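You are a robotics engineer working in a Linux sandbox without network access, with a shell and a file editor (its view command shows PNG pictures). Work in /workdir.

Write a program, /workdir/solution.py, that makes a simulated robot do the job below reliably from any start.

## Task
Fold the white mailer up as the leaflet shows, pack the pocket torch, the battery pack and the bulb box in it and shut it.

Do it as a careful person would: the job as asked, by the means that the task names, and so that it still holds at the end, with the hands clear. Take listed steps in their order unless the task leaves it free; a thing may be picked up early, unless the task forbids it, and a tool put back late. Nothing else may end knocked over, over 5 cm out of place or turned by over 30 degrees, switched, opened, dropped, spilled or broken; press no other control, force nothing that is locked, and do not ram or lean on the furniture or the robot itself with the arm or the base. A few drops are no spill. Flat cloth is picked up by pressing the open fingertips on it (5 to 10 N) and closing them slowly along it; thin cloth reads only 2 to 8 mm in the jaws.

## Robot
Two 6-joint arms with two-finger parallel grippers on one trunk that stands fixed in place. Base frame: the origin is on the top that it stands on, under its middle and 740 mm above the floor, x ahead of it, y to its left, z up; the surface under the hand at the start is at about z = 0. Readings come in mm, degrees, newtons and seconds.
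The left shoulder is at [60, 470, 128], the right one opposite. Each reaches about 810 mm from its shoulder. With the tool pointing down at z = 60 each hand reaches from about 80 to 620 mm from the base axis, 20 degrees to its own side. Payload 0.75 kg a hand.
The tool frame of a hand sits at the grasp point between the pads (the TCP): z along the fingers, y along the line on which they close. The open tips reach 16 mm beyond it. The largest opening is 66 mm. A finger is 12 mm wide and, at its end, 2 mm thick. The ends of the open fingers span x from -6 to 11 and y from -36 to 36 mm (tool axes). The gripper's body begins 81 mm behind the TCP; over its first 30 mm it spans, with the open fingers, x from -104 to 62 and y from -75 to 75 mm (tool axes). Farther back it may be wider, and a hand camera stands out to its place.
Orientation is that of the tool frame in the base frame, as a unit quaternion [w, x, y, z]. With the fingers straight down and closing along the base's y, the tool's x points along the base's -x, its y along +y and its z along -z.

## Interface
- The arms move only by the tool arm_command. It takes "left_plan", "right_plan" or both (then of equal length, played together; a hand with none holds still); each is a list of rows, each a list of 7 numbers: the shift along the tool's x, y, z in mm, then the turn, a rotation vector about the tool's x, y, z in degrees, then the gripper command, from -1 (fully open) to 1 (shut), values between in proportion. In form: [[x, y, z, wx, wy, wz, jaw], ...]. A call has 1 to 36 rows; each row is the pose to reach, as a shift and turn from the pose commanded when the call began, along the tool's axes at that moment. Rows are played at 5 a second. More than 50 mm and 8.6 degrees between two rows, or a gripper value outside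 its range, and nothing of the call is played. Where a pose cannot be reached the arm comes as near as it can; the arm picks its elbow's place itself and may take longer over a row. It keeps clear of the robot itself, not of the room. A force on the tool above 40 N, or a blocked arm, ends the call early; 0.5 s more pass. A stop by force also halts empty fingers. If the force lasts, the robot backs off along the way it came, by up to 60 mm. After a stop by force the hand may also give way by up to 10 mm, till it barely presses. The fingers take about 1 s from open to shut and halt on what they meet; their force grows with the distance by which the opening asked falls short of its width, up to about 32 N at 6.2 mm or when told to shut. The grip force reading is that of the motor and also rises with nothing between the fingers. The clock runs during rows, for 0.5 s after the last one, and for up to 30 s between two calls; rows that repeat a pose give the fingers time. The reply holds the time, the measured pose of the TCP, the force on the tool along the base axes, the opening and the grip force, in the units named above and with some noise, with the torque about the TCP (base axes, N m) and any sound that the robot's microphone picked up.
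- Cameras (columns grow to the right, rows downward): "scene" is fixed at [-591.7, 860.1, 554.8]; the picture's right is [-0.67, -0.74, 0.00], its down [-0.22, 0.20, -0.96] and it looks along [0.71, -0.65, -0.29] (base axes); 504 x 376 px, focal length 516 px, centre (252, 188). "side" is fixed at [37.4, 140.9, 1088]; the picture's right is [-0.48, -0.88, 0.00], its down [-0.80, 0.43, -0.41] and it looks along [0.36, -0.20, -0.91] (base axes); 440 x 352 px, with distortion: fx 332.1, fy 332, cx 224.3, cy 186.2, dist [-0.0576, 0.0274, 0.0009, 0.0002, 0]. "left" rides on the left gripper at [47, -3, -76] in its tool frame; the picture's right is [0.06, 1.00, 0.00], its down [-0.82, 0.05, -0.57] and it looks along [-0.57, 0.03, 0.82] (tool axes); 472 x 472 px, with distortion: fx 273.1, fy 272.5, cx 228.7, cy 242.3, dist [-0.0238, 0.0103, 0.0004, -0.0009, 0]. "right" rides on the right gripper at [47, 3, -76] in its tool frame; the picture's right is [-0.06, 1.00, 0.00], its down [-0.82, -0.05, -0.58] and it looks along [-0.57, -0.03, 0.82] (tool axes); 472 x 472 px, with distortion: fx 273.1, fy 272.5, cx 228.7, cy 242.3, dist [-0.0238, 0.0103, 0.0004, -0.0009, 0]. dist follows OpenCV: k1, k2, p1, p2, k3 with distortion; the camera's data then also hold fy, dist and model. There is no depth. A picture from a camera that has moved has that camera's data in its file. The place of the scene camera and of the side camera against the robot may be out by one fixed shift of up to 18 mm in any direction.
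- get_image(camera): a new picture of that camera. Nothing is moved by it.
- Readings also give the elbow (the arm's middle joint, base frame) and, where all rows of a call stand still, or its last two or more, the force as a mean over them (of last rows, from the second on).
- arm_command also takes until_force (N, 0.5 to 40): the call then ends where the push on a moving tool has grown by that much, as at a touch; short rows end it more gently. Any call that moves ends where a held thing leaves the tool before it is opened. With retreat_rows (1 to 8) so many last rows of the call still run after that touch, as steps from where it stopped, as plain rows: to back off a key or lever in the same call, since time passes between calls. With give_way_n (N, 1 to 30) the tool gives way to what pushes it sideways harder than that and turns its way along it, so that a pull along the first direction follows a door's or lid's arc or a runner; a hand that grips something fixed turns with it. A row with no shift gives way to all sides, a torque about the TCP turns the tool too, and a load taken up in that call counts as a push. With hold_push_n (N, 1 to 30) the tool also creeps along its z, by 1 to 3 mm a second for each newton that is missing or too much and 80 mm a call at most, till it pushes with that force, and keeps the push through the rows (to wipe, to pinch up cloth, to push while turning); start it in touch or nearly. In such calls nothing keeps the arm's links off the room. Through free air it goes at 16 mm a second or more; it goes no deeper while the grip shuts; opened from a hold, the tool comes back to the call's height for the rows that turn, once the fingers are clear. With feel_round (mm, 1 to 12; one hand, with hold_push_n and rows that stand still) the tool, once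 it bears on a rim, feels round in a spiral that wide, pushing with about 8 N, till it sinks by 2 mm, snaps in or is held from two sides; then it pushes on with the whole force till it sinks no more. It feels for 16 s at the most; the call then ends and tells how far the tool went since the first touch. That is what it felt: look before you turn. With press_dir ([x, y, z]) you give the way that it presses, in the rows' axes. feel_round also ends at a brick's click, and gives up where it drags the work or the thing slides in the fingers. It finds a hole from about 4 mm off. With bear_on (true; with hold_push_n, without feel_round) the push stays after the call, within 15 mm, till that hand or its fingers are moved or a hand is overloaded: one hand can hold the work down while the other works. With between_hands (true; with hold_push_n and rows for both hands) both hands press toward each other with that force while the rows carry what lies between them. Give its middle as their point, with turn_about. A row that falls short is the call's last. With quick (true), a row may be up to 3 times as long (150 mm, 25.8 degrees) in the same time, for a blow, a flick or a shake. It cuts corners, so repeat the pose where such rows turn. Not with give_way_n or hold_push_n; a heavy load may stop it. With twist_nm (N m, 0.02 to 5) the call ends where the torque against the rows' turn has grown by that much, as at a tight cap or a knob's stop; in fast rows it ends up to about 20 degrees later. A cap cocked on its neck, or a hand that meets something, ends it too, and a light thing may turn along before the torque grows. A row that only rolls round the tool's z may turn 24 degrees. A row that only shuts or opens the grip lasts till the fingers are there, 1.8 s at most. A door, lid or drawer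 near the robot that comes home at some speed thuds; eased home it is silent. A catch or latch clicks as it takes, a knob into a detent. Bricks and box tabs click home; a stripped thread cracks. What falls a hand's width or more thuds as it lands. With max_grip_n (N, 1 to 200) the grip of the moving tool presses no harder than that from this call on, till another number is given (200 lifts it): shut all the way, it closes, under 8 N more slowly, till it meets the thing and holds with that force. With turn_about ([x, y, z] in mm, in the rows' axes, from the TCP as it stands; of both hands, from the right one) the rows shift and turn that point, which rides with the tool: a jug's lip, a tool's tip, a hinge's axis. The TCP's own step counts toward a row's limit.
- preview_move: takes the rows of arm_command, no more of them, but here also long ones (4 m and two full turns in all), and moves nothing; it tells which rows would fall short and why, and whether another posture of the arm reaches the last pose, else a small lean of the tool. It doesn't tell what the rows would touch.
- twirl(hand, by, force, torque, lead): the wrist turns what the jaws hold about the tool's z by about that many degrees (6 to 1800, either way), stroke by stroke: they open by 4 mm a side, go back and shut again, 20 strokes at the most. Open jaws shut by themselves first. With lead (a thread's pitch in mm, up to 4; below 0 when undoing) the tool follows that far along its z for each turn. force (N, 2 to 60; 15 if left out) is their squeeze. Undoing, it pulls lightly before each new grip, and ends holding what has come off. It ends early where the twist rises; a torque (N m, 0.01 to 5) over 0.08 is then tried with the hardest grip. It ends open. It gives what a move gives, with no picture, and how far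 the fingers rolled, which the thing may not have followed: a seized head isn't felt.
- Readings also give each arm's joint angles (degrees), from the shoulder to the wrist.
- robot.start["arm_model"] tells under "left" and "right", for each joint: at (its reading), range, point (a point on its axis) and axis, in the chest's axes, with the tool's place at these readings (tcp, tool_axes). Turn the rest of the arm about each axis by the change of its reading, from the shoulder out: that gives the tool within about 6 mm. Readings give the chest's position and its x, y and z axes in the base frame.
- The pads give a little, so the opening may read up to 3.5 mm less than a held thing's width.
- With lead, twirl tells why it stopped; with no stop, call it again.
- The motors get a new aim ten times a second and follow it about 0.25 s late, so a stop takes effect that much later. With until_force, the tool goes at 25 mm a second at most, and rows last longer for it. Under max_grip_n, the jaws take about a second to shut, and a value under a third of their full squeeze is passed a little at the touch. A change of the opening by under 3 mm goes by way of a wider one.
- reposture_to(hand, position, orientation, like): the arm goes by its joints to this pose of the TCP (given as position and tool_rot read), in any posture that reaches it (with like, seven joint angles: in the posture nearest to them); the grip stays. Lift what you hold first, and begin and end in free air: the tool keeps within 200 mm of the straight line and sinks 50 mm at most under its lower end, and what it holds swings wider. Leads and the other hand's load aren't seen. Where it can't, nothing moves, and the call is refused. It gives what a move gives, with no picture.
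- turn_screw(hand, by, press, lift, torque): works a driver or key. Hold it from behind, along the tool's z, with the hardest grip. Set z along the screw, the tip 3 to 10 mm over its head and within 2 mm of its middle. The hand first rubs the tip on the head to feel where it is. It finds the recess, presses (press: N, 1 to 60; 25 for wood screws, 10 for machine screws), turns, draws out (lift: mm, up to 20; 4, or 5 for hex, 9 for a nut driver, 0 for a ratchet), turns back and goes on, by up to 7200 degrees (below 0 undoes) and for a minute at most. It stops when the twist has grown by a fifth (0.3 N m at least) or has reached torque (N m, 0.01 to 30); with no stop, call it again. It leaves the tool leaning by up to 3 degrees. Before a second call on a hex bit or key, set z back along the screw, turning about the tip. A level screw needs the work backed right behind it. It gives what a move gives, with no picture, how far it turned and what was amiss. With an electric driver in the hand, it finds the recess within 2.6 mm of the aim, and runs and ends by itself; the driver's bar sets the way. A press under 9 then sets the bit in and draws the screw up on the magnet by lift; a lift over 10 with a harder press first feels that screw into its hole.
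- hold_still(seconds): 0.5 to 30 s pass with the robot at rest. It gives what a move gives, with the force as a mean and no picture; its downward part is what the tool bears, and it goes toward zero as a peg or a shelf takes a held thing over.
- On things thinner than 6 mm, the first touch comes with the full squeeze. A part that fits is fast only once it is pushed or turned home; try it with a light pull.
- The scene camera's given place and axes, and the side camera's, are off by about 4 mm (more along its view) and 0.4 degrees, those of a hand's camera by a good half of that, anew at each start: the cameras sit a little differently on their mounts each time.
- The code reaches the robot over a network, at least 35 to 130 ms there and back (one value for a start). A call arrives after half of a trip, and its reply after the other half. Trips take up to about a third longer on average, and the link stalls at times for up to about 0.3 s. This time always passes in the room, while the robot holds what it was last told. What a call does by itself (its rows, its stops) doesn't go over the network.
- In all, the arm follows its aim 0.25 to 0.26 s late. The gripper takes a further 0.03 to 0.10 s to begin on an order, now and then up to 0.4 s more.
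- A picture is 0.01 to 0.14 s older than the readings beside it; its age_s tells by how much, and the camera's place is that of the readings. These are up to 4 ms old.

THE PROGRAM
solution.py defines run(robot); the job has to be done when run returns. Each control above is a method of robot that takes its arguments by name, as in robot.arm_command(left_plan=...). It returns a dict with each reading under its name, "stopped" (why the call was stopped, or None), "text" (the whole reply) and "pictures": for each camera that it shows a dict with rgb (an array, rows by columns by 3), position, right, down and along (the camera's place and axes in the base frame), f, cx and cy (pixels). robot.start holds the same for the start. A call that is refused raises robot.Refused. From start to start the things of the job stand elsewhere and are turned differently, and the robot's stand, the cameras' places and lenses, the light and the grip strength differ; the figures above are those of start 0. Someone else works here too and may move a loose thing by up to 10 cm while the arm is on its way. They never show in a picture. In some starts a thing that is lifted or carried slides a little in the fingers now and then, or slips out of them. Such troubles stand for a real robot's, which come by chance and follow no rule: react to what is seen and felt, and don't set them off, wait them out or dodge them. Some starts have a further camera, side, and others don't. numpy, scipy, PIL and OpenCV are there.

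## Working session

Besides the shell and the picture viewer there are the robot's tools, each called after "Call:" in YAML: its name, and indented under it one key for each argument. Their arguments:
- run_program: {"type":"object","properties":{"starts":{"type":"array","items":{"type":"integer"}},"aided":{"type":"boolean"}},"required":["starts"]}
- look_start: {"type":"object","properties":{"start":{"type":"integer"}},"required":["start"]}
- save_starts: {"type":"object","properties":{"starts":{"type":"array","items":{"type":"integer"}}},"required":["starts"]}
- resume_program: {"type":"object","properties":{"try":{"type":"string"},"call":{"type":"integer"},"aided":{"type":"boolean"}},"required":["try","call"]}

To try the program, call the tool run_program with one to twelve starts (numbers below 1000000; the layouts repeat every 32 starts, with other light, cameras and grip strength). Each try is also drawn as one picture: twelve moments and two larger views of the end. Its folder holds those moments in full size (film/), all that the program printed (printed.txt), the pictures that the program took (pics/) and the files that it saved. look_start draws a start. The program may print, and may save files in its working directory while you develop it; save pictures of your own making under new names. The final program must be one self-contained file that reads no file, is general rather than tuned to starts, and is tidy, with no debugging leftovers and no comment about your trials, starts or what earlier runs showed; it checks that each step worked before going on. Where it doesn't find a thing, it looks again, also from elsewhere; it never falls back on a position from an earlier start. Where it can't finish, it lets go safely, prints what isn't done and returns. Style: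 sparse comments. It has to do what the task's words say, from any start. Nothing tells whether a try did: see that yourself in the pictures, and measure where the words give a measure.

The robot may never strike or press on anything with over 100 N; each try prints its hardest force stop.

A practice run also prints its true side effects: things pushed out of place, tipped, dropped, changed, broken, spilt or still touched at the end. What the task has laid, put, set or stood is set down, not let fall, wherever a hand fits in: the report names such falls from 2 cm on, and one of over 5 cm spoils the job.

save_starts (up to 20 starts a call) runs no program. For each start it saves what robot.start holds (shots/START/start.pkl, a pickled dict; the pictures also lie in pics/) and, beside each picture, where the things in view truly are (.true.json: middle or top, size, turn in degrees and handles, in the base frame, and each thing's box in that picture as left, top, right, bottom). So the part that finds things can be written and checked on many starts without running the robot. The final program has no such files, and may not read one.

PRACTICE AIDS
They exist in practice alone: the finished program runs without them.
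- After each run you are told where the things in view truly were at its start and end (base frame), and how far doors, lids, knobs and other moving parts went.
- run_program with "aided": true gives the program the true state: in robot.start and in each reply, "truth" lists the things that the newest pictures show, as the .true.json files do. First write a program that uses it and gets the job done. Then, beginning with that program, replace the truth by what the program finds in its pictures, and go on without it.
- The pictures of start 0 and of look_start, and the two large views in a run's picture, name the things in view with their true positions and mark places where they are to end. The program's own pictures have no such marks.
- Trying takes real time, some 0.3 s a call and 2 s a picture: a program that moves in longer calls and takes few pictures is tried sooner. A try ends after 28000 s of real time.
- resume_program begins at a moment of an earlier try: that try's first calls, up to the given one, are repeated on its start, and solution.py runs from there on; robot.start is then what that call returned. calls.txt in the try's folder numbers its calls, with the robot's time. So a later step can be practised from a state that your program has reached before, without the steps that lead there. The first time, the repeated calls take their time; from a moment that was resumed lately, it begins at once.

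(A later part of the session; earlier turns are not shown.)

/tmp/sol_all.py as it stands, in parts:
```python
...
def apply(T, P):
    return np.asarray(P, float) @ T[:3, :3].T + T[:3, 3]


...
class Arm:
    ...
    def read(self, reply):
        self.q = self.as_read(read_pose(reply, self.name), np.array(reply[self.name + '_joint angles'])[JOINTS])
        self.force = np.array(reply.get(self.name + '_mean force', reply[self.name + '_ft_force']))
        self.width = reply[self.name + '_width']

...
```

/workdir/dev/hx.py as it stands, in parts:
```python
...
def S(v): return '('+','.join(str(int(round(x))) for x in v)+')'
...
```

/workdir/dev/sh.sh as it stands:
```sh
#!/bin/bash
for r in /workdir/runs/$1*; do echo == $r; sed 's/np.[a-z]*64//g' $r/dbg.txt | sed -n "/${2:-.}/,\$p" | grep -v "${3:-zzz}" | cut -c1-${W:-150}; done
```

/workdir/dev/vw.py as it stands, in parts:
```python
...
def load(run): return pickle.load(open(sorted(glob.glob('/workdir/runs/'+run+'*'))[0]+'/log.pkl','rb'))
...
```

```bash
cd /workdir/dev; for s in 133 132 138; do W=150 sh sh.sh 058_start$s 'STEP shutting' 'zzz' | head -70; done
```

```text
== /workdir/runs/058_start133
610 STEP shutting: M(0,-6,0) r(-83,-58,243) e(-2,-3,-4) F(1,-1,2) clock 1014
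616 look 344 0.81 0.02 0.01 lid~-1 tuck~58: M(0,-5,0)
616 work [ 35  45 180] cost 13: M(0,-5,0)
622 look 64 0.89 0.00 0.00 : M(2,-3,0)
623 propped: M(2,-6,2) l(-1,61,31) e(-1,1,-1) F(4,2,2)
623 work [  0 -90  30] cost 5: M(2,-6,2)
628 look 72 0.73 0.00 0.06 : M(2,-8,2)
629 shut 1 w31.8: M(2,-9,2) r(-1,65,180) e(-1,0,1) F(2,1,2)
630 shut 2 w39.6: lid=8 tuck=72 M(2,-17,4) r(0,32,169) e(0,-1,5) F(-4,1,1)
631 shut 3 w43.6: lid=10 tuck=90 M(2,-18,4) r(1,25,155) e(0,0,7) F(1,1,4)
632 shut 4 w41.0: back=88 lid=13 tuck=111 M(2,-18,4) r(2,11,142) e(2,-1,12) F(-5,3,2)
633 shut 5 w40.9: back=91 tuck=127 M(2,-19,5) r(2,2,127) e(3,0,12) F(-3,2,4)
634 shut 6 w38.4: lid=14 tuck=140 M(4,-27,5) r(2,-4,116) e(4,4,12) F(-4,4,3)
636 shut 7 w39.3: lid=8 tuck=135 M(4,-46,4) r(1,-13,101) e(4,5,9) F(-5,7,2)
637 shut 8 w41.2: lid=15 tuck=129 M(3,-50,4) r(-1,-22,94) e(3,4,9) F(-5,5,2)
638 shut 9 w40.6: lid=21 tuck=130 M(4,-51,4) r(0,-25,89) e(3,3,13) F(-7,7,4)
  639 !! stopped in row 2 (right hand): the held thing left the tool; the commanded pose is now the measured one
642 shut 10 w41.0: lid=24 M(4,-59,3) r(0,-29,84) e(3,-1,16) F(-4,6,5)
643 shut 11 w62.4: lid=37 tuck=87 M(2,-52,1) r(-2,-41,72) e(1,-5,16) F(-7,5,5)
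644 shut 12 w63.2: lid=31 M(1,-52,1) r(-1,-41,77) e(-1,-4,23) F(3,-4,10)
645 shut 13 w64.1: lid=27 tuck=84 M(3,-54,-1) r(3,-42,80) e(2,-3,31) F(2,-5,14)
646 shut 14 w64.3: lid=22 M(3,-58,-4) r(6,-44,86) e(6,-1,40) F(-1,-3,19)
647 shut 15 w64.3: M(4,-59,-6) r(7,-46,85) e(7,-2,43) F(-4,-2,25)
649 above 28.9: lid=24 M(4,-58,-6) r(8,-46,85) e(7,-3,43) F(-7,2,28)
654 shut done: lid=20 tuck=82 M(2,-58,-6) l(334,-34,171) e(0,-1,1) F(-1,-1,-3)
658 look 139 0.74 0.00 0.01 lid~13: lid=13 tuck=62 M(3,-4,1)
659 TROUBLE the lid does not stay shut: M(3,-4,1) r(-100,1,136) e(-1,1,0) F(-2,0,1)
663 STEP shutting: M(3,-4,1) r(-107,-2,190) e(-1,-1,0) F(1,1,-3) clock 1097
665 look 323 0.91 0.00 0.02 lid~13 tuck~63: M(3,-5,1)
665 work [  0  45 180] cost 4: M(3,-5,1)
668 look 75 0.62 0.00 0.15 : M(3,-3,1)
669 propped: M(3,-3,1) l(0,60,32) e(0,0,0) F(3,4,1)
669 work [  0 -90  15] cost 0: M(3,-3,1)
674 look 153 0.95 0.00 0.02 : M(3,-6,1)
675 shut 1 w34.1: M(3,-6,1) r(1,13,168) e(1,1,-1) F(11,-1,3)
676 shut 2 w39.5: tuck=76 M(3,-6,1) r(1,12,158) e(1,-1,-1) F(12,-1,3)
677 shut 3 w43.6: lid=15 tuck=92 M(3,-6,1) r(1,14,146) e(1,-3,1) F(8,-1,2)
678 shut 4 w52.1: lid=19 tuck=99 M(3,-5,1) r(-1,6,136) e(0,-7,1) F(4,-1,2)
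679 shut 5 w37.3: lid=25 tuck=114 M(3,-5,1) r(1,3,130) e(1,-4,6) F(-8,1,0)
680 shut 6 w38.2: lid=34 tuck=122 M(3,-5,1) r(1,-5,116) e(1,-2,5) F(-9,4,1)
682 shut 7 w38.7: lid=42 tuck=125 M(3,-7,1) r(1,-12,106) e(2,2,7) F(-8,4,2)
683 shut 8 w39.4: lid=52 M(3,-8,1) r(1,-20,95) e(2,1,7) F(-4,2,5)
684 shut 9 w39.7: lid=58 M(3,-9,2) r(1,-25,87) e(2,0,8) F(-7,4,4)
686 shut 10 w40.6: lid=64 tuck=123 M(3,-8,2) r(0,-26,80) e(2,-2,8) F(-7,3,2)
687 shut 11 w61.7: tuck=106 M(3,-8,1) r(2,-33,74) e(4,2,12) F(-9,5,5)
688 shut 12 w61.7: lid=80 tuck=98 M(3,-8,1) r(0,-37,59) e(3,3,3) F(10,-5,2)
689 shut 13 w61.7: lid=83 tuck=96 M(3,-8,1) r(0,-39,59) e(3,6,2) F(10,-3,2)
690 shut 14 w61.7: lid=87 tuck=93 M(2,-10,1) r(0,-43,60) e(3,6,3) F(8,-3,3)
691 shut 15 w61.9: lid=90 tuck=89 M(2,-10,1) r(0,-43,57) e(2,6,4) F(-4,2,2)
693 above -0.6: M(2,-10,1) r(-1,-43,55) e(2,6,2) F(1,0,8)
698 shut done: lid=88 tuck=91 M(1,-10,1) l(332,148,170) e(1,0,0) F(1,-5,0)
702 look 210 0.77 0.00 0.00 lid~86: M(3,-5,1)
== /workdir/runs/058_start132
674 STEP shutting: M(2,-1,0) r(-29,-84,249) e(0,-2,2) F(-5,6,-3) clock 1071
680 look 241 0.88 0.02 0.02 lid~2 tuck~55: M(2,1,0)
680 work [ 35  45 180] cost 13: M(2,1,0)
686 look 59 0.88 0.00 0.00 : M(-1,-2,0)
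687 propped: M(-1,-5,1) l(0,61,32) e(0,1,0) F(5,2,3)
687 work [  0 -90  30] cost 6: M(-1,-5,1)
692 look 76 0.82 0.00 0.06 : M(4,-4,1)
693 shut 1 w31.1: M(4,-4,1) r(-2,63,182) e(-2,0,2) F(2,0,2)
694 shut 2 w40.0: back=85 lid=9 tuck=71 M(4,-5,1) r(0,34,168) e(0,1,4) F(-8,4,0)
695 shut 3 w43.3: tuck=90 M(6,-8,2) r(2,27,155) e(2,2,7) F(0,1,5)
696 shut 4 w41.2: back=90 lid=16 tuck=106 M(6,-8,2) r(1,11,142) e(2,1,11) F(-5,4,3)
697 shut 5 w37.8: back=91 lid=23 tuck=119 M(6,-8,2) r(2,1,130) e(3,1,15) F(-5,4,5)
698 shut 6 w40.5: lid=32 tuck=122 M(6,-8,2) r(2,-8,117) e(4,1,15) F(-5,4,5)
700 shut 7 w40.6: lid=44 M(5,-8,2) r(1,-17,105) e(4,0,14) F(-4,4,5)
701 shut 8 w40.0: lid=53 M(4,-8,2) r(0,-22,94) e(3,-1,14) F(-5,5,4)
702 shut 9 w40.6: lid=61 M(3,-7,2) r(-1,-25,86) e(2,-2,13) F(-6,6,4)
704 shut 10 w40.3: lid=67 M(3,-7,2) r(-2,-26,78) e(0,-3,12) F(-4,4,2)
705 shut 11 w62.3: front=83 lid=58 tuck=107 M(6,-6,3) t2 r(3,-32,81) e(3,1,24) F(-10,8,11)
706 shut 12 w61.0: lid=63 tuck=104 M(9,-9,3) r(6,-33,78) e(7,7,24) F(4,-3,10)
707 shut 13 w61.3: lid=68 tuck=100 M(9,-11,4) r(7,-35,74) e(9,10,24) F(4,-3,10)
708 shut 14 w60.7: lid=77 tuck=97 M(9,-14,5) r(7,-37,70) e(11,12,23) F(6,-2,10)
709 shut 15 w60.7: M(9,-14,5) r(7,-37,69) e(11,12,26) F(-3,4,15)
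711 above 12.3: lid=82 tuck=95 M(9,-15,5) t2 r(7,-40,68) e(11,10,25) F(-1,3,18)
716 shut done: lid=78 tuck=96 M(6,-18,5) l(332,-30,171) e(0,0,1) F(0,1,-3)
720 look 144 0.71 0.00 0.10 lid~65: lid=66 tuck=99 M(3,-2,1)
721 TROUBLE the lid does not stay shut: M(3,-2,1) r(-119,20,141) e(0,2,3) F(0,-1,3)
725 STEP shutting: M(3,-2,1) r(-132,0,190) e(0,2,2) F(-7,8,-4) clock 1145
727 look 191 0.79 0.00 0.01 lid~66 tuck~90: M(4,-2,0)
727 work [ 20  45 180] cost 3: M(4,-2,0)
731 look 80 0.67 0.00 0.13 : M(3,-2,1)
732 propped: M(3,-2,1) l(1,60,31) e(1,0,-1) F(5,1,2)
732 work [ 0 90 45] cost 3: M(3,-2,1)
738 look 126 0.69 0.00 0.04 : M(2,-1,1)
739 shut 1 w39.3: M(2,-1,1) r(1,-44,89) e(1,-1,2) F(0,-2,4)
740 shut 2 w39.0: lid=70 M(2,-1,1) r(0,-45,85) e(0,1,-5) F(9,-8,0)
741 shut 3 w43.2: M(2,1,0) r(-1,-34,80) e(-1,0,-5) F(6,-8,1)
742 shut 4 w41.6: tuck=101 M(2,1,0) r(-1,-32,81) e(-2,-5,-4) F(7,-9,0)
743 shut 5 w40.3: tuck=104 M(1,2,0) r(-2,-30,83) e(-3,-9,-2) F(7,-10,0)
744 shut 6 w40.6: tuck=108 M(1,2,0) r(-2,-28,81) e(-4,-10,-3) F(6,-9,-1)
746 shut 7 w40.6: M(1,2,0) r(-2,-28,82) e(-6,-12,-3) F(6,-11,-1)
747 shut 8 w40.6: tuck=110 M(1,2,0) r(-2,-27,81) e(-7,-14,-4) F(6,-11,-1)
748 shut 9 w40.6: M(1,2,0) r(-1,-27,81) e(-8,-14,-4) F(4,-10,-1)
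750 shut 10 w40.6: tuck=113 M(1,2,0) r(0,-26,82) e(-7,-12,-1) F(-7,4,1)
751 shut 11 w61.2: tuck=103 M(6,1,1) t7 r(5,-31,83) e(-2,-8,12) F(-8,5,8)
752 shut 12 w61.5: lid=72 M(6,0,1) t11 r(5,-33,78) e(2,-3,18) F(2,-4,9)
753 shut 13 w61.0: lid=77 tuck=100 M(8,-3,3) t8 r(8,-33,75) e(8,5,25) F(1,-1,12)
754 shut 14 w61.1: lid=81 tuck=95 M(6,-10,7) t3 r(9,-35,71) e(13,11,25) F(4,-1,13)
755 shut 15 w61.0: lid=86 tuck=92 M(6,-11,7) t5 r(10,-38,70) e(13,8,27) F(-1,3,17)
757 above 12.7: lid=91 tuck=88 M(5,-12,7) t8 r(10,-41,69) e(13,5,26) F(0,2,21)
762 shut done: M(-2,-15,7) t2 l(332,-24,170) e(1,1,0) F(0,1,-3)
766 look 128 0.47 0.00 0.03 lid~86: lid=84 tuck=93 M(3,4,5)
767 TROUBLE the lid does not stay shut: M(3,4,5) r(-89,20,155) e(-1,-2,-4) F(1,-1,3)
771 STEP shutting: M(3,4,5) r(-142,21,164) e(0,-1,-3) F(3,-4,-3) clock 1206
773 look 145 0.62 0.02 0.01 lid~60 tuck~93: M(3,1,1)
773 work [20 45  0] cost 2: M(3,1,1)
776 look 81 0.73 0.00 0.24 : M(4,-1,1)
777 propped: M(4,-1,1) l(1,60,32) e(1,0,0) F(6,1,2)
777 work [ 0 90 45] cost -2: M(4,-1,1)
782 look 95 0.56 0.03 0.01 : M(2,-1,1)
783 shut 1 w40.0: M(2,-1,1) r(-1,-38,88) e(-1,1,-8) F(1,-1,0)
784 shut 2 w40.0: M(2,-1,1) r(0,-42,93) e(0,0,-7) F(8,-12,0)
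785 shut 3 w43.3: M(2,-1,1) r(-1,-31,86) e(-1,0,-7) F(5,-7,-1)
786 shut 4 w40.9: M(2,-1,1) r(0,-24,89) e(0,1,-7) F(5,-7,-1)
787 shut 5 w40.0: M(2,-1,1) r(0,-23,89) e(0,0,-7) F(6,-10,-2)
788 shut 6 w40.0: M(2,-1,1) r(0,-23,90) e(0,-1,-7) F(6,-11,-1)
790 shut 7 w40.0: M(2,-1,1) r(0,-22,90) e(0,0,-7) F(7,-10,-1)
791 shut 8 w40.0: M(2,-1,1) r(0,-22,90) e(0,0,-6) F(3,-7,-1)
792 shut 9 w40.0: M(2,-1,1) r(-1,-22,90) e(-1,1,-2) F(-6,9,1)
794 shut 10 w39.8: lid=88 tuck=90 M(2,-1,1) r(0,-26,83) e(0,0,0) F(-6,9,2)
== /workdir/runs/058_start138
688 STEP shutting: M(0,4,0) r(-88,-54,255) e(-2,-2,2) F(-3,3,-1) clock 1077
694 look 332 0.75 0.02 0.01 lid~-0 tuck~57: i+=97 M(2,8,0)
694 work [ 35  45 180] cost 19: M(2,8,0)
700 look 68 0.83 0.00 0.06 : M(1,7,0)
701 propped: M(1,1,2) l(1,59,32) e(1,-1,0) F(5,2,2)
701 work [  0 -90  30] cost 5: M(1,1,2)
706 look 62 0.67 0.00 0.10 : M(-2,9,-1)
707 shut 1 w31.7: M(-2,9,-1) r(-1,66,181) e(-1,0,2) F(-1,2,1)
708 shut 2 w39.8: back=86 lid=9 tuck=70 M(-1,5,-1) r(2,34,169) e(2,1,5) F(-5,4,0)
709 shut 3 w43.4: lid=12 tuck=90 M(-1,5,-1) r(2,26,154) e(2,1,5) F(-4,2,3)
710 shut 4 w41.1: back=91 lid=17 tuck=103 M(-1,5,-1) r(2,10,142) e(3,-1,10) F(-4,2,4)
711 shut 5 w41.1: lid=26 tuck=112 M(-1,4,-1) r(2,-1,129) e(3,-3,12) F(-1,3,3)
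712 shut 6 w38.6: lid=34 tuck=124 M(-1,2,-1) r(0,-8,116) e(3,-1,12) F(-1,2,4)
714 shut 7 w40.2: lid=45 M(-1,2,-1) r(0,-16,103) e(2,-1,11) F(-6,6,2)
715 shut 8 w39.9: lid=53 M(-1,2,-1) r(0,-20,94) e(1,0,12) F(-7,7,2)
716 shut 9 w40.7: lid=60 M(-1,2,-1) r(0,-24,85) e(1,-1,11) F(-9,8,2)
718 shut 10 w40.7: lid=66 M(-1,2,-1) r(-1,-25,78) e(0,-1,10) F(-8,8,2)
719 TROUBLE the right hand cannot reach [365.  50.  76.]: M(-1,2,-1) r(-1,-25,78) e(0,-1,10) F(-8,8,2)
724 STEP shutting: lid=61 tuck=105 M(0,9,-1) r(-1,-26,77) e(0,-2,8) F(2,-3,3) clock 1125
729 look 268 0.74 0.00 0.03 lid~32 tuck~52: lid=29 tuck=54 M(0,7,1)
729 work [ 0 45  0] cost 2: M(0,7,1)
734 look 87 0.68 0.00 0.22 : M(0,5,1)
735 propped: M(0,5,1) l(0,60,31) e(0,0,0) F(5,1,2)
735 work [  0 -90  30] cost 1: M(0,5,1)
740 look 95 0.83 0.00 0.13 : M(-4,7,1)
741 shut 1 w29.8: M(-4,7,1) r(0,-14,164) e(0,2,4) F(1,0,2)
742 shut 2 w39.8: lid=32 tuck=72 M(-4,8,1) r(-1,-13,145) e(-1,-2,2) F(8,-6,1)
743 shut 3 w43.5: lid=34 tuck=86 M(-4,8,1) r(-1,-11,134) e(-1,-6,3) F(7,-6,1)
744 shut 4 w41.8: lid=38 tuck=96 M(-4,8,1) r(-1,-7,129) e(-2,-9,5) F(6,-7,2)
745 shut 5 w40.4: tuck=107 M(-4,8,0) t1 r(-1,-4,126) e(-3,-11,6) F(7,-7,3)
746 shut 6 w40.4: lid=45 tuck=112 M(-4,8,0) r(-1,-10,118) e(-4,-12,8) F(-7,1,2)
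748 shut 7 w40.1: lid=55 M(-4,8,0) r(1,-18,104) e(-3,-13,8) F(-7,0,1)
749 shut 8 w40.1: lid=60 tuck=116 M(-4,8,0) r(2,-20,94) e(-1,-11,8) F(-6,2,1)
750 shut 9 w40.1: lid=63 M(-4,8,0) r(2,-22,85) e(0,-9,7) F(-8,3,1)
752 shut 10 w40.1: lid=65 tuck=118 M(-4,8,0) r(2,-23,82) e(1,-7,10) F(-6,4,2)
753 shut 11 w61.7: lid=64 tuck=104 M(-2,7,1) r(3,-27,74) e(4,1,14) F(-8,6,6)
754 shut 12 w61.9: front=86 lid=80 tuck=97 M(-2,7,1) r(2,-34,62) e(4,4,7) F(7,-5,2)
755 shut 13 w61.9: lid=84 tuck=94 M(-3,6,1) r(0,-39,60) e(4,5,5) F(9,-5,1)
756 shut 14 w61.9: lid=90 tuck=90 M(-2,5,1) r(0,-43,59) e(4,5,6) F(8,-4,0)
757 shut 15 w61.9: lid=91 tuck=88 M(-2,5,1) r(0,-43,56) e(4,5,7) F(2,-2,7)
759 above 0.6: M(-2,4,1) r(0,-43,56) e(4,5,7) F(0,-1,11)
764 shut done: M(-2,4,1) l(342,27,172) e(-2,-2,2) F(-2,-5,2)
768 look 192 0.68 0.00 0.00 lid~85: M(0,4,0)
```

```bash
cd /workdir/dev; for s in 131 134 138; do sed -n '/STEP laying/,/STEP the front/p' ../runs/058_start$s/dbg.txt | grep -v '^.... *item\|gripped\|down\|look' | cut -c1-190; echo; done
```

```text
 31 STEP laying the blank ready: M(6,-1,-1) r(211,126,298) e(0,0,2) F(-4,3,2) clock 40
 64 view steps [  0.    0.    0.    0.    0.   89.1 -44.6 130.2   0. ]: M(6,-2,-1)
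 64 work 1 cost 2: M(6,-2,-1)
 67 work hold [ 0.  54.  41.7] 40 0 cost 5: M(6,-2,-1)
  82 !! stopped in row 3 (right hand): the force on the tool passed its limit at 40 N (the readings are from after the stop); the commanded pose is now the measured one right hand out of rea
 83 TROUBLE stopped in row 3 (right hand): the force on the tool passed its limit at 40 N (the readings are from after the stop); the commanded pose is now the measured one: M(5,2,-1) r(191,
 91 STEP laying the blank ready: M(10,10,2) r(191,3,28) e(1,1,1) F(-1,-1,-3) clock 108
 99 view steps [  0.    0.    0.    0.    0.   86.3 -51.5 130.3   0. ]: M(9,0,-1)
 99 work 2 cost 3: M(9,0,-1)
102 work hold [ 0.  54.  39.4] 40 0 cost 4: M(9,0,-1)
  115 !! stopped in row 4 (right hand): the force on the tool passed its limit at 40 N (the readings are from after the stop); the commanded pose is now the measured one
116 TROUBLE stopped in row 4 (right hand): the force on the tool passed its limit at 40 N (the readings are from after the stop); the commanded pose is now the measured one: M(7,0,-1) r(191,
122 STEP laying the blank ready: M(7,3,0) r(190,1,60) e(-1,0,2) F(2,0,-4) clock 149
130 view steps [  0.    0.    0.    0.    0.   85.3 -54.5 129.7   0. ]: M(9,0,-1)
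130 work 2 cost 0: M(9,0,-1)
133 work hold [ 0.  54.   8.7] 40 0 cost -0: M(9,0,-1)
  146 !! stopped in row 4 (right hand): the force on the tool passed its limit at 40 N (the readings are from after the stop); the commanded pose is now the measured one
147 TROUBLE stopped in row 4 (right hand): the force on the tool passed its limit at 40 N (the readings are from after the stop); the commanded pose is now the measured one: M(7,0,-1) r(191,
153 STEP laying the blank ready: M(8,3,1) r(189,2,59) e(-1,2,1) F(-1,-1,-4) clock 190
161 view steps [  0.    0.    0.    0.    0.   84.  -58.  129.4   0. ]: M(9,-1,0)
161 work 13 cost 2: M(9,-1,0)
164 work hold [  0.   54.  -22.4] 40 0 cost -1: M(9,-1,0)
178 slid: M(-4,1,-14) r(195,3,3) e(4,3,1) F(-9,-8,17)
179 TROUBLE the left hand cannot reach [ 280. -190.   37.]: M(-4,1,-14) r(195,3,3) e(4,3,1) F(-9,-8,17)
183 STEP laying the blank ready: M(-10,-3,-14) r(193,8,46) e(-1,4,-12) F(0,0,-3) clock 242
190 view steps [  0.    0.    0.    0.    0.    0.6 -59.8 129.4   0. ]: M(1,-8,0)
190 work 9 cost -2: M(1,-8,0)
197 slid: M(1,-6,1) r(-1,59,5) e(-1,5,2) F(2,-11,16)
201 view steps [ 0.   0.   0.   0.   0.  -1.7 -3.4 -1.6  0. ]: M(-1,-7,-1)
201 STEP the front wall: M(-1,-7,-1) r(-48,-58,106) e(0,1,0) F(2,5,0) clock 276

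 31 STEP laying the blank ready: M(-3,2,1) r(265,11,292) e(1,1,1) F(-3,4,2) clock 38
 64 view steps [-39.7  35.5   0.    0.    0.   80.1 -77.   36.    0. ]: M(-2,2,1)
 64 work 4 cost 5: M(-2,2,1)
 72 slid: M(-3,11,1) r(-5,56,2) e(-5,1,-1) F(10,2,20)
 77 view steps [  0.    0.    0.    0.    0.   79.4 -82.1  36.1   0. ]: M(-3,3,0)
 77 work 0 cost 2: M(-3,3,0)
 80 work hold [  0.   54.  -22.8] 30 180 cost 4: M(-3,3,0)
  95 !! stopped in row 4 (right hand): the force on the tool passed its limit at 41 N (the readings are from after the stop); the commanded pose is now the measured one
 96 TROUBLE stopped in row 4 (right hand): the force on the tool passed its limit at 41 N (the readings are from after the stop); the commanded pose is now the measured one: M(-4,2,1) r(106,
102 STEP laying the blank ready: M(-4,4,1) r(106,-80,57) e(-1,0,0) F(0,0,-3) clock 121
110 view steps [  0.    0.    0.    0.    0.   79.8 -83.3  36.6   0. ]: M(-3,3,1)
110 work 2 cost 1: M(-3,3,1)
113 work hold [  0.   54.  -22.3] 20 180 cost 1: M(-3,3,1)
  128 !! stopped in row 3 (right hand): the force on the tool passed its limit at 45 N (the readings are from after the stop); the commanded pose is now the measured one
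129 TROUBLE stopped in row 3 (right hand): the force on the tool passed its limit at 45 N (the readings are from after the stop); the commanded pose is now the measured one: M(-4,2,1) r(105,
135 STEP laying the blank ready: M(-5,3,2) r(104,-80,58) e(-2,-1,0) F(0,0,-4) clock 160
142 view steps [  0.    0.    0.    0.    0.   78.7 -83.8  34.6   0. ]: M(-3,3,1)
142 work 2 cost 2: M(-3,3,1)
145 work hold [  0.   54.  -23.2] 30 0 cost 1: M(-3,3,1)
  160 !! stopped in row 4 (right hand): the force on the tool passed its limit at 42 N (the readings are from after the stop); the commanded pose is now the measured one
161 TROUBLE stopped in row 4 (right hand): the force on the tool passed its limit at 42 N (the readings are from after the stop); the commanded pose is now the measured one: M(-4,1,1) r(106,
167 STEP laying the blank ready: M(-3,1,0) r(104,-80,58) e(-1,-1,0) F(0,1,-5) clock 199
174 view steps [  0.    0.    0.    0.    0.   79.8 -84.6  36.8   0. ]: M(-3,2,1)
174 work 14 cost -2: M(-3,2,1)
177 work hold [ 0.  54.  37.8] 20 180 cost -3: M(-3,2,1)
192 slid: M(4,39,-21) r(195,5,3) e(5,4,1) F(-2,-7,16)
219 view steps [  0.    0.    0.    0.    0.    9.8 -97.    1.1   0. ]: M(2,4,1)
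221 work 0 cost -7: M(2,4,1)
223 work hold [  0.   54.  -87.6] 10 0 cost -4: M(2,4,1)
238 slid: M(5,6,1) r(110,-78,3) e(5,1,1) F(-10,-6,13)
246 view steps [   0.     0.     0.     0.     0.    -1.4 -100.6   -0.8    0. ]: M(2,3,1)
246 work 8 cost -4: M(2,3,1)
254 slid: M(33,12,0) r(1,63,2) e(1,8,-2) F(6,3,13)
259 view steps [  0.    0.    0.    0.    0.   -1.4 -32.5  -7.    0. ]: M(1,4,1)
259 work 3 cost -3: M(1,4,1)
266 slid: M(6,9,1) r(1,59,3) e(1,5,0) F(8,3,14)
271 view steps [ 0.   0.   0.   0.   0.  -1.6 -4.4 -4.7  0. ]: M(1,2,1)
271 STEP the front wall: M(1,2,1) r(-60,-51,104) e(1,0,-3) F(0,0,2) clock 353

 31 STEP laying the blank ready: M(-3,-2,0) r(170,-138,306) e(0,0,1) F(0,5,2) clock 39
 50 view steps [-61.8 -16.9   0.    0.    0.   37.  -37.   96.    0. ]: M(-3,-3,0)
 52 work 2 cost 2: M(-3,-3,0)
 58 slid: M(-4,2,1) r(-2,59,3) e(-2,4,1) F(4,8,16)
 63 view steps [  0.    0.    0.    0.    0.   36.2 -36.9  92.1   0. ]: M(-2,-2,0)
 63 work 2 cost 2: M(-2,-2,0)
 66 work hold [  0.   54.  -70.1] 30 180 cost 4: M(-2,-2,0)
  81 !! stopped in row 3 (right hand): the force on the tool passed its limit at 42 N (the readings are from after the stop); the commanded pose is now the measured one
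 82 TROUBLE stopped in row 3 (right hand): the force on the tool passed its limit at 42 N (the readings are from after the stop); the commanded pose is now the measured one: M(-2,-1,0) r(106
 88 STEP laying the blank ready: M(-3,-2,0) r(104,-80,60) e(-1,0,2) F(0,0,-3) clock 110
 95 view steps [  0.    0.    0.    0.    0.   36.4 -36.2  93.2   0. ]: M(-4,-2,0)
 95 work 2 cost 1: M(-4,-2,0)
 98 work hold [  0.  54. -70.] 30 180 cost 2: M(-4,-2,0)
  113 !! stopped in row 4 (right hand): the force on the tool passed its limit at 41 N (the readings are from after the stop); the commanded pose is now the measured one
114 TROUBLE stopped in row 4 (right hand): the force on the tool passed its limit at 41 N (the readings are from after the stop); the commanded pose is now the measured one: M(-2,-1,0) r(103
120 STEP laying the blank ready: M(-3,-2,1) r(102,-79,59) e(-1,1,1) F(0,0,-4) clock 148
127 view steps [  0.    0.    0.    0.    0.   35.4 -34.8  91.6   0. ]: M(-2,-5,0)
127 work 3 cost 1: M(-2,-5,0)
130 work hold [  0.   54.  -41.1] 30 0 cost -1: M(-2,-5,0)
145 slid: M(9,11,-4) r(112,-79,3) e(7,1,0) F(-8,-7,17)
153 view steps [  0.    0.    0.    0.    0.   -0.6 -47.4  83.1   0. ]: M(-3,1,0)
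153 work 4 cost 2: M(-3,1,0)
  159 !! stopped in row 4 (right hand): the force on the tool passed its limit at 40 N (the readings are from after the stop); the commanded pose is now the measured one
160 TROUBLE stopped in row 4 (right hand): the force on the tool passed its limit at 40 N (the readings are from after the stop); the commanded pose is now the measured one: M(-4,1,0) r(1,57
166 STEP laying the blank ready: M(-5,-2,0) r(-8,45,58) e(0,1,2) F(0,1,-3) clock 213
170 view steps [  0.    0.    0.    0.    0.   -0.6 -46.3  83.1   0. ]: M(-3,-1,0)
170 work 4 cost -5: M(-3,-1,0)
178 slid: M(-1,5,1) r(2,62,3) e(1,8,0) F(4,-9,14)
182 view steps [ 0.   0.   0.   0.   0.  -0.6 -3.8 -5.   0. ]: M(-4,-1,0)
182 STEP the front wall: M(-4,-1,0) r(-87,81,146) e(0,1,1) F(-1,-4,-1) clock 238
```

```bash
cd /workdir/dev; cat vw.py | head -30; cat > tsl.py <<'E'
from vw import *
import re
for run in sorted(glob.glob('/workdir/runs/05[5-9]*')+glob.glob('/workdir/runs/06*')):
    run=run.split('/')[-1]
    try: L=load(run)
    except Exception: continue
    lines=open(f'/workdir/runs/{run}/dbg.txt').read().split('\n')
    for l in lines:
        if 'STEP the front' in l: break
        if ' slid:' in l or ('!!' in l and 'force' in l):
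            n=int(l.split()[0])
            E=[e for e in L if n-3<=e['n']<=n and e['name']=='arm_command' and e['tag'].startswith('look')]
            # the call before the press
            k=[e for e in L if e['n']<=n and e['name']=='get_image'][-1]['n']
            seq=[e for e in L if k<e['n']<=n and 'right_position' in e['r']]
            a=seq[-1]['arms']['right']; pre=[e for e in seq if e['arms']['right']['T'][2,3]<24][0]
            print(run[-7:],n,'STOP' if '!!' in l else 'ok  ','q',S(pre['arms']['right']['q']),'tip',S(apply(pre['arms']['right']['T'],[4,0,16])),'Fpre',S(pre['r']['right_ft_force']),'F',S(seq[-1]['r']['right_ft_force']))
E
python3 tsl.py
```

```text
from hx import *
def load(run): return pickle.load(open(sorted(glob.glob('/workdir/runs/'+run+'*'))[0]+'/log.pkl','rb'))
def view(e):
    h=e['args']['camera']; cam=e['r']['pictures'][h]; a=e['arms'][h]
    return View(cam,a['T']@a['X'])
def wrist(L): return [e for e in L if e['name']=='get_image' and e['args']['camera'] in('left','right')]
def marks(v,f,z=2):
    i,kind,n,target,clear=v.edges(f.camera,f.angles,3); uv=project(v.cam,apply(inv(f.camera),folded(f.angles,EDGE_PANEL[i],EDGE_AT[i])))
    ok=clear&(np.abs((uv*n).sum(1)-target)<1.6); im=cv2.resize(v.cam['rgb'],None,fx=z,fy=z)
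    for p,k,o in zip(uv,kind,ok):
        if o or k: cv2.circle(im,tuple(int(x) for x in (p+.5)*z),1,[(0,0,255),(0,200,0),(0,255,255)][k] if o else [0,(255,0,0),(255,0,255)][k],-1)
    return im[::-1,::-1].copy(),[(int((ok&(kind==k)).sum()),int((kind==k).sum())) for k in range(3)]
def show(ims,nc=2,w=None):
    if w: ims=[cv2.resize(i,(w,w),interpolation=cv2.INTER_AREA) for i in ims]
    while len(ims)%nc: ims.append(ims[0]*0)
    cv2.imwrite('/workdir/pics/a.png',np.vstack([np.hstack(ims[i:i+nc]) for i in range(0,len(ims),nc)])[...,::-1])
start72 77 ok   q (68,14,115,5,35,-2) tip (204,-77,5) Fpre (0,2,2) F (-7,-7,16)
start72 100 ok   q (48,6,125,4,48,51) tip (262,-226,3) Fpre (0,0,2) F (4,-10,17)
start72 116 ok   q (64,43,65,3,91,85) tip (248,-47,4) Fpre (0,1,2) F (8,7,15)
start73 75 ok   q (59,-5,140,0,46,1) tip (181,-261,3) Fpre (-1,-2,8) F (-5,-10,18)
start73 98 ok   q (29,16,115,1,71,94) tip (311,-320,4) Fpre (0,1,2) F (-8,-7,16)
start73 112 ok   q (60,22,104,1,76,87) tip (220,-175,4) Fpre (0,2,2) F (-2,-11,14)
start76 96 ok   q (53,8,126,-4,66,3) tip (208,-287,5) Fpre (1,1,8) F (-8,-9,17)
start76 118 ok   q (19,23,103,-4,74,61) tip (382,-366,5) Fpre (1,0,3) F (13,-5,26)
start76 143 STOP q (26,17,112,-4,71,48) tip (333,-344,5) Fpre (0,1,2) F (-2,3,4)
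start76 175 ok   q (57,2,135,-3,63,-91) tip (175,-307,5) Fpre (2,1,2) F (4,-10,15)
start76 191 ok   q (58,15,113,-4,52,-4) tip (267,-166,4) Fpre (0,2,2) F (1,-10,13)
start79 76 ok   q (59,17,111,-2,38,-3) tip (289,-102,4) Fpre (1,0,5) F (7,7,15)
start79 106 ok   q (60,22,102,-3,57,-90) tip (276,-118,3) Fpre (1,0,3) F (3,10,17)
start79 126 ok   q (39,-1,140,-2,63,-51) tip (198,-364,4) Fpre (1,0,10) F (-11,-8,18)
start79 139 ok   q (56,16,112,-2,54,-92) tip (279,-167,3) Fpre (1,0,7) F (8,4,15)
start79 159 ok   q (42,-12,148,-2,46,-48) tip (211,-343,3) Fpre (-3,-1,12) F (-7,-6,12)
start79 173 ok   q (57,14,114,-2,53,-99) tip (269,-167,5) Fpre (2,0,3) F (1,-9,15)
tart104 64 ok   q (69,14,115,3,35,-90) tip (204,-75,5) Fpre (0,1,2) F (-8,-3,14)
tart104 87 ok   q (45,4,129,4,47,51) tip (263,-251,3) Fpre (0,1,3) F (4,-9,16)
tart104 102 ok   q (63,17,110,4,37,83) tip (250,-69,4) Fpre (1,1,3) F (7,2,13)
tart105 72 ok   q (59,-5,140,1,47,1) tip (178,-261,3) Fpre (1,-1,8) F (-3,-9,16)
tart105 95 ok   q (29,3,131,1,48,94) tip (309,-322,3) Fpre (0,0,2) F (-9,-7,17)
tart105 110 ok   q (60,10,121,1,51,87) tip (218,-175,4) Fpre (0,2,3) F (-2,-10,15)
tart114 63 ok   q (69,20,104,2,55,-83) tip (211,-88,4) Fpre (0,0,2) F (-4,5,17)
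tart114 85 ok   q (27,24,100,2,76,-123) tip (378,-306,6) Fpre (1,0,1) F (10,-2,19)
tart114 101 ok   q (59,11,120,2,34,2) tip (259,-128,5) Fpre (1,0,5) F (-6,-6,15)
tart114 124 ok   q (33,12,117,2,51,45) tip (351,-271,6) Fpre (0,1,2) F (4,-9,14)
tart114 140 ok   q (60,16,113,2,36,86) tip (271,-97,4) Fpre (0,0,3) F (4,-7,15)
tart116 39 ok   q (53,4,129,-3,50,-91) tip (246,-237,3) Fpre (2,0,2) F (-4,-11,19)
tart116 62 ok   q (31,23,102,-2,77,-35) tip (355,-299,5) Fpre (2,-1,5) F (11,-3,23)
tart116 77 ok   q (58,12,118,-2,53,90) tip (243,-172,2) Fpre (-1,1,6) F (-7,-7,14)
tart116 99 ok   q (27,29,92,-2,82,57) tip (397,-300,5) Fpre (1,1,3) F (12,-4,22)
tart116 113 ok   q (61,14,115,-2,54,92) tip (235,-152,3) Fpre (1,1,2) F (-7,-1,12)
tart116 136 STOP q (29,21,106,-2,76,42) tip (344,-308,5) Fpre (0,0,4) F (0,1,1)
tart116 169 ok   q (34,16,112,-3,55,86) tip (371,-259,3) Fpre (2,1,1) F (8,7,16)
tart116 184 ok   q (62,15,112,-3,55,-3) tip (239,-145,3) Fpre (2,1,5) F (0,-10,14)
tart117 95 ok   q (59,7,124,-1,47,-2) tip (227,-200,4) Fpre (1,0,2) F (-3,-8,13)
tart117 119 ok   q (49,-5,144,-1,60,-43) tip (161,-360,4) Fpre (1,1,5) F (-10,-8,20)
tart117 132 ok   q (59,13,116,-2,50,-91) tip (255,-170,4) Fpre (0,1,2) F (5,8,15)
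tart117 154 STOP q (21,-2,137,-1,44,-65) tip (304,-383,3) Fpre (0,1,3) F (2,2,2)
tart117 188 ok   q (41,-2,141,-2,61,43) tip (187,-358,5) Fpre (1,0,2) F (-8,-8,16)
tart117 202 ok   q (57,12,116,-1,50,-9) tip (257,-177,3) Fpre (1,1,2) F (1,-10,20)
tart127 59 ok   q (58,-6,141,4,45,-87) tip (187,-263,3) Fpre (0,0,3) F (-5,-6,10)
tart127 81 ok   q (27,29,92,4,80,-51) tip (393,-289,5) Fpre (1,0,2) F (7,-14,30)
tart127 107 ok   q (60,3,133,4,64,84) tip (158,-285,4) Fpre (1,0,4) F (4,-10,18)
tart127 120 ok   q (58,16,111,4,54,84) tip (252,-139,3) Fpre (0,0,2) F (0,-10,15)
tart131 82 STOP q (29,-19,154,-6,46,124) tip (210,-388,2) Fpre (1,0,2) F (-2,0,2)
tart131 115 STOP q (27,-14,150,-5,45,-58) tip (230,-391,2) Fpre (0,0,1) F (-2,-1,3)
tart131 146 STOP q (27,-13,149,-5,46,-58) tip (235,-390,3) Fpre (0,1,2) F (0,-1,5)
tart131 178 ok   q (24,-13,149,-5,46,141) tip (241,-393,3) Fpre (2,0,2) F (-7,-10,17)
tart131 197 ok   q (53,26,98,-5,77,-10) tip (281,-192,5) Fpre (0,1,2) F (2,-11,16)
tart132 74 ok   q (36,3,130,2,46,-154) tip (299,-296,3) Fpre (1,1,3) F (4,-9,13)
tart132 87 ok   q (60,16,110,2,52,93) tip (243,-133,4) Fpre (1,1,3) F (-3,9,15)
tart132 110 ok   q (31,24,100,2,75,-50) tip (362,-292,6) Fpre (2,1,2) F (8,-13,27)
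tart132 135 ok   q (65,3,133,2,63,86) tip (143,-277,5) Fpre (1,1,2) F (4,-9,16)
tart132 150 ok   q (62,16,111,1,52,88) tip (233,-133,3) Fpre (1,2,2) F (0,-11,15)
tart133 48 ok   q (56,9,123,-1,31,85) tip (278,-152,5) Fpre (0,1,2) F (-3,-8,15)
tart133 71 ok   q (32,25,96,-1,57,51) tip (434,-239,6) Fpre (0,0,2) F (11,-4,19)
tart133 96 ok   q (37,16,110,-1,51,39) tip (365,-242,5) Fpre (0,1,2) F (5,-9,16)
tart133 110 ok   q (62,19,107,-1,37,82) tip (275,-73,5) Fpre (0,0,2) F (7,1,14)
tart134 72 ok   q (51,16,112,-1,35,83) tip (334,-137,4) Fpre (1,1,2) F (4,-9,20)
tart134 95 STOP q (62,0,135,-1,44,66) tip (189,-231,3) Fpre (0,1,3) F (1,0,2)
tart134 128 STOP q (63,1,134,0,44,-22) tip (188,-228,3) Fpre (1,0,2) F (1,1,0)
tart134 160 STOP q (63,1,133,-1,44,-23) tip (193,-229,2) Fpre (0,0,3) F (0,1,1)
tart134 192 ok   q (40,2,132,-1,44,-38) tip (283,-297,3) Fpre (0,-1,2) F (0,-7,16)
tart134 238 ok   q (38,23,100,-1,55,4) tip (396,-216,5) Fpre (0,1,2) F (-10,-7,13)
tart134 254 ok   q (59,19,113,-2,16,-96) tip (322,-64,5) Fpre (0,0,3) F (6,3,13)
tart134 266 ok   q (67,20,105,-2,37,-4) tip (251,-56,4) Fpre (0,0,2) F (8,3,14)
tart135 85 ok   q (37,-14,150,1,44,-45) tip (211,-356,2) Fpre (1,-1,3) F (-8,-5,14)
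tart135 112 ok   q (34,-3,138,1,45,-48) tip (266,-332,2) Fpre (0,0,4) F (-8,-6,14)
tart135 127 ok   q (48,22,102,1,56,-101) tip (337,-159,3) Fpre (1,0,2) F (4,-7,14)
tart138 58 ok   q (54,22,102,-2,57,-97) tip (317,-144,2) Fpre (0,1,2) F (8,4,16)
tart138 81 STOP q (38,-4,139,-3,46,-67) tip (259,-328,3) Fpre (1,0,2) F (0,-1,2)
tart138 113 STOP q (38,-5,140,-2,46,-68) tip (256,-328,3) Fpre (0,1,2) F (1,0,1)
tart138 145 ok   q (36,-13,150,-2,29,20) tip (260,-329,4) Fpre (2,-1,2) F (-7,-8,17)
tart138 159 STOP q (58,9,123,-2,34,80) tip (265,-147,4) Fpre (2,1,2) F (0,1,0)
tart138 178 ok   q (58,9,123,-2,33,79) tip (267,-148,4) Fpre (0,1,2) F (4,-8,14)
```

```bash
cd /workdir/dev; for s in 135 133 ; do sed -n '/STEP the left wing/,/STEP shutting/p' ../runs/058_start$s/dbg.txt | cut -c1-170; echo; done; grep -h 'wing over' ../runs/05[578]*/dbg.txt | cut -c1-130
```

```text
506 STEP the left wing: M(1,-3,-1) r(0,-5,183) e(0,-1,-3) F(7,-7,1) clock 825
508 look 200 0.79 0.02 0.03 : M(0,-3,-1)
508 work [30  1] cost 1: M(0,-3,-1)
513 look 76 0.66 0.03 0.21 : M(1,-3,-1)
515 seized 8.4: M(1,-3,-1) r(-85,-16,44) e(0,2,-1) F(4,-4,-1)
517 carried: M(0,-3,0) r(-85,-17,45) e(-1,1,0) F(-7,6,0)
520 look 298 0.67 0.01 0.02 lid~-4 wing+~1: M(1,-5,0)
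520 work [35 -1] cost 1: M(1,-5,0)
524 look 142 0.47 0.02 0.02 : M(-1,-5,2)
528 wing+ twisted 1.7: lid=-1 w+=84 M(2,-3,1) l(78,44,120) e(-1,0,-1) F(4,6,-2)
531 wing+ left: w+=43 M(2,-3,1) l(139,7,174) e(-1,1,0) F(-1,0,-4)
535 look 229 0.63 0.01 0.03 lid~-8 wing+~45: M(1,-7,0)
535 work [ 0 90 15] cost 6: M(1,-7,0)
541 look 32 0.44 0.01 0.05 : M(1,-7,1)
542 wing over: front=86 lid=13 w+=99 M(-23,-11,10) t2 l(39,45,123) e(5,-7,4) F(17,6,6)
546 wing done: lid=-0 w+=64 M(-7,-11,2) l(123,67,135) e(0,-1,1) F(-3,-3,-4)
550 look 177 0.65 0.01 0.01 lid~-9 wing+~95: M(-2,-8,0)
550 STEP the tuck flap: M(-2,-8,0) l(65,39,278) e(-1,-1,1) F(4,0,-2) clock 898
557 look 164 0.56 0.02 0.14 : M(-2,2,-1)
557 work [-30  -1] cost 5: M(-2,2,-1)
563 look 35 0.38 0.08 0.06 : M(-2,2,-1)
565 seized 8.8: M(4,1,0) l(86,-16,42) e(1,2,-2) F(-5,-4,0)
567 carried: M(2,-1,0) l(84,-18,43) e(-1,0,-2) F(-7,-7,0)
569 look 165 0.53 0.02 0.05 lid~-3 tuck~17: M(2,1,1)
569 work [40  1] cost 18: M(2,1,1)
575 look 141 0.51 0.02 0.08 : M(3,0,0)
580 tuck twisted 1.9: back=83 lid=-6 tuck=98 M(1,2,0) t1 r(0,76,164) e(0,-6,3) F(2,-1,3)
583 tuck left: lid=1 tuck=56 M(4,-3,1) t1 r(-55,-4,207) e(-1,-1,-1) F(0,0,-4)
587 look 148 0.60 0.02 0.14 lid~-3 tuck~59: M(2,-4,0) t1
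587 STEP the right wing: M(2,-4,0) t1 r(-27,-80,246) e(1,2,2) F(-5,6,-2) clock 956
590 look 147 0.61 0.02 0.13 lid~-2 wing-~3: M(1,-5,0) t1
590 work [-35   1] cost 4: M(1,-5,0) t1
595 look 100 0.44 0.03 0.03 : M(2,-5,0)
599 wing- twisted 2.0: lid=-1 w-=82 M(2,-5,1) r(-77,51,123) e(1,0,2) F(-8,7,-2)
602 wing- left: w-=41 M(3,-5,1) r(-140,15,176) e(0,-1,0) F(1,1,-2)
606 look 159 0.70 0.00 0.01 lid~-5 wing-~42: M(3,1,0)
606 work [  0 -90 -15] cost 6: M(3,1,0)
612 look 36 0.72 0.00 0.00 : M(2,-3,-1)
613 wing over: w-=160 M(3,-2,-2) r(-35,64,122) e(0,0,3) F(-5,3,2)
617 wing done: lid=2 w-=96 M(2,-3,-2) r(-124,82,134) e(0,1,2) F(4,-3,-2)
623 look 144 0.69 0.01 0.06 lid~-3 wing-~98: M(3,-6,0)
623 STEP shutting: M(3,-6,0) r(-77,-58,244) e(-1,-1,1) F(0,0,2) clock 1021

493 STEP the left wing: M(-1,-4,0) r(-5,-5,187) e(0,-1,-2) F(5,-5,0) clock 812
495 look 214 0.78 0.02 0.02 : M(-1,-4,0)
495 work [30  1] cost 1: M(-1,-4,0)
500 look 87 0.69 0.03 0.18 : M(-1,-4,0)
502 seized 8.7: M(-1,-4,0) r(-86,-18,44) e(-1,0,-1) F(4,-5,-1)
504 carried: M(-1,-4,1) r(-86,-18,45) e(-1,0,0) F(-7,6,0)
507 look 327 0.72 0.01 0.03 lid~1 wing+~1: M(-2,-9,1)
507 work [35 -1] cost 1: M(-2,-9,1)
512 look 173 0.58 0.02 0.13 : M(1,-11,2)
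516 wing+ twisted 1.8: w+=84 M(2,-10,2) l(79,41,122) e(1,-2,1) F(6,6,-2)
519 wing+ left: w+=43 M(2,-10,2) l(139,3,172) e(-1,0,1) F(-1,0,-3)
523 look 316 0.79 0.01 0.03 lid~1 wing+~44: M(0,-10,1)
523 work [ 0 90 15] cost 6: M(0,-10,1)
529 look 45 0.49 0.00 0.20 : M(-3,-9,0)
530 wing over: w+=160 M(-3,-9,0) l(36,51,121) e(1,-1,1) F(3,3,1)
534 wing done: w+=96 M(-3,-9,0) l(123,66,138) e(-1,0,4) F(-4,-2,-4)
538 look 268 0.80 0.02 0.02 lid~-0 wing+~97: M(0,-12,1)
538 STEP the tuck flap: M(0,-12,1) l(15,35,294) e(0,1,3) F(5,0,-2) clock 888
546 look 239 0.85 0.02 0.05 : M(1,-5,1)
546 work [-30  -1] cost 4: M(1,-5,1)
552 look 72 0.68 0.11 0.00 : M(-3,-4,1)
554 seized 8.8: M(0,-4,1) l(84,-16,43) e(-1,2,-2) F(-5,-5,0)
556 carried: M(0,-4,1) l(84,-17,42) e(-1,1,-2) F(-7,-6,0)
558 look 300 0.71 0.01 0.05 lid~6 tuck~14: M(2,-6,1)
558 work [40 -1] cost 23: M(2,-6,1)
562 look 107 0.80 0.03 0.11 : M(2,-6,1)
567 tuck twisted 2.0: back=82 lid=-12 tuck=101 M(1,-3,1) r(0,81,161) e(-1,-9,2) F(2,-2,3)
570 tuck left: lid=0 tuck=57 M(3,-7,1) r(-55,6,209) e(0,-2,-2) F(1,-1,-3)
574 look 288 0.78 0.01 0.02 lid~1 tuck~57: M(1,-4,0)
574 STEP the right wing: M(1,-4,0) r(-50,-6,276) e(1,0,-2) F(-1,1,1) clock 948
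577 look 286 0.79 0.01 0.02 lid~1 wing-~-0: M(0,-5,1)
577 work [-35   1] cost 4: M(0,-5,1)
580 look 182 0.68 0.03 0.05 : M(4,-5,0)
584 wing- twisted 2.0: w-=83 M(2,-3,0) r(-77,51,120) e(2,-3,-1) F(-5,5,-1)
587 wing- left: w-=42 M(2,-3,0) r(-139,17,173) e(1,-1,-2) F(0,0,-4)
591 look 177 0.72 0.00 0.01 lid~1 wing-~42: M(1,-5,1)
591 work [  0 -90 -15] cost 6: M(1,-5,1)
599 look 44 0.76 0.00 0.00 : M(1,-4,0)
600 wing over: w-=162 M(2,-4,0) r(-36,62,118) e(-1,-2,-1) F(-4,2,1)
604 wing done: w-=94 M(2,-4,-1) r(-124,80,133) e(0,0,0) F(4,-2,-3)
610 look 170 0.91 0.01 0.02 lid~-1 wing-~94: M(0,-6,0)
610 STEP shutting: M(0,-6,0) r(-83,-58,243) e(-2,-3,-4) F(1,-1,2) clock 1014

515 wing over: front=86 lid=13 w+=7 M(-3,-11,-1) l(35,53,118) e(2,-4,1) F(5,4,1)
597 wing over: lid=10 tuck=58 w-=6 M(6,-12,1) r(-35,56,116) e(-1,-1,-2) F(-6,5,2)
638 wing over: lid=6 r-=84 w-=166 M(0,-7,0) r(-36,37,114) e(-2,-2,-1) F(-4,3,1)
503 wing over: lid=-4 w+=172 M(-2,-2,0) l(35,52,119) e(1,-5,2) F(5,3,2)
561 wing over: w-=160 M(5,-3,0) r(-36,44,116) e(-2,-3,-1) F(-5,3,2)
598 wing over: lid=-3 w+=171 M(0,2,-1) l(37,52,115) e(3,-4,-2) F(4,3,1)
655 wing over: tuck=66 w-=163 M(11,-1,2) t1 r(-37,44,114) e(-3,-2,-3) F(-6,4,1)
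575 wing over: lid=-4 w+=172 M(-2,2,-1) l(36,51,118) e(2,-6,1) F(5,2,1)
630 wing over: lid=-0 w-=158 M(10,3,1) r(-36,41,115) e(-2,-3,-2) F(-5,4,1)
517 wing over: front=87 w+=161 M(-5,-7,2) l(37,51,120) e(2,-2,1) F(5,4,2)
587 wing over: w-=163 M(6,-5,0) t1 r(-37,60,118) e(-2,-3,-1) F(-3,3,2)
562 wing over: w+=164 M(3,-2,1) l(36,62,120) e(1,-1,1) F(5,3,2)
632 wing over: w-=162 M(3,-3,-1) r(-36,61,121) e(-1,-1,2) F(-5,4,2)
619 wing over: w+=161 M(-4,6,-1) l(35,60,118) e(0,-1,-1) F(6,3,2)
688 wing over: lid=1 w-=165 M(2,5,-1) t1 r(-37,62,119) e(-2,-2,0) F(-6,3,1)
606 wing over: w+=164 M(0,-4,1) l(36,58,118) e(1,-1,-2) F(5,4,2)
678 wing over: w-=162 M(6,-4,-1) r(-36,61,119) e(-1,-2,-1) F(-6,4,2)
515 wing over: w+=166 M(0,-5,-1) l(36,53,121) e(1,-2,2) F(4,3,0)
604 wing over: w+=165 M(-10,-3,0) l(36,57,120) e(1,-2,1) F(4,2,1)
675 wing over: w-=164 M(-6,1,-1) r(-35,63,120) e(0,0,1) F(-4,2,1)
593 wing over: lid=2 w+=165 M(4,-1,1) l(37,59,117) e(2,-2,-2) F(5,4,2)
665 wing over: w-=163 M(4,-2,0) t1 r(-36,60,118) e(-1,-2,-1) F(-6,4,1)
530 wing over: w+=160 M(-3,-9,0) l(36,51,121) e(1,-1,1) F(3,3,1)
600 wing over: w-=162 M(2,-4,0) r(-36,62,118) e(-1,-2,-1) F(-4,2,1)
718 wing over: lid=-1 w+=160 M(2,-1,0) l(36,59,117) e(1,-3,-2) F(6,2,1)
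789 wing over: w-=161 M(8,5,0) r(-35,72,117) e(-1,-2,0) F(-4,2,0)
542 wing over: front=86 lid=13 w+=99 M(-23,-11,10) t2 l(39,45,123) e(5,-7,4) F(17,6,6)
613 wing over: w-=160 M(3,-2,-2) r(-35,64,122) e(0,0,3) F(-5,3,2)
607 wing over: w+=164 M(0,6,1) l(37,56,118) e(2,-1,-1) F(3,3,2)
679 wing over: lid=-1 w-=159 M(4,4,0) r(-36,61,121) e(-1,-3,2) F(-4,3,2)
```

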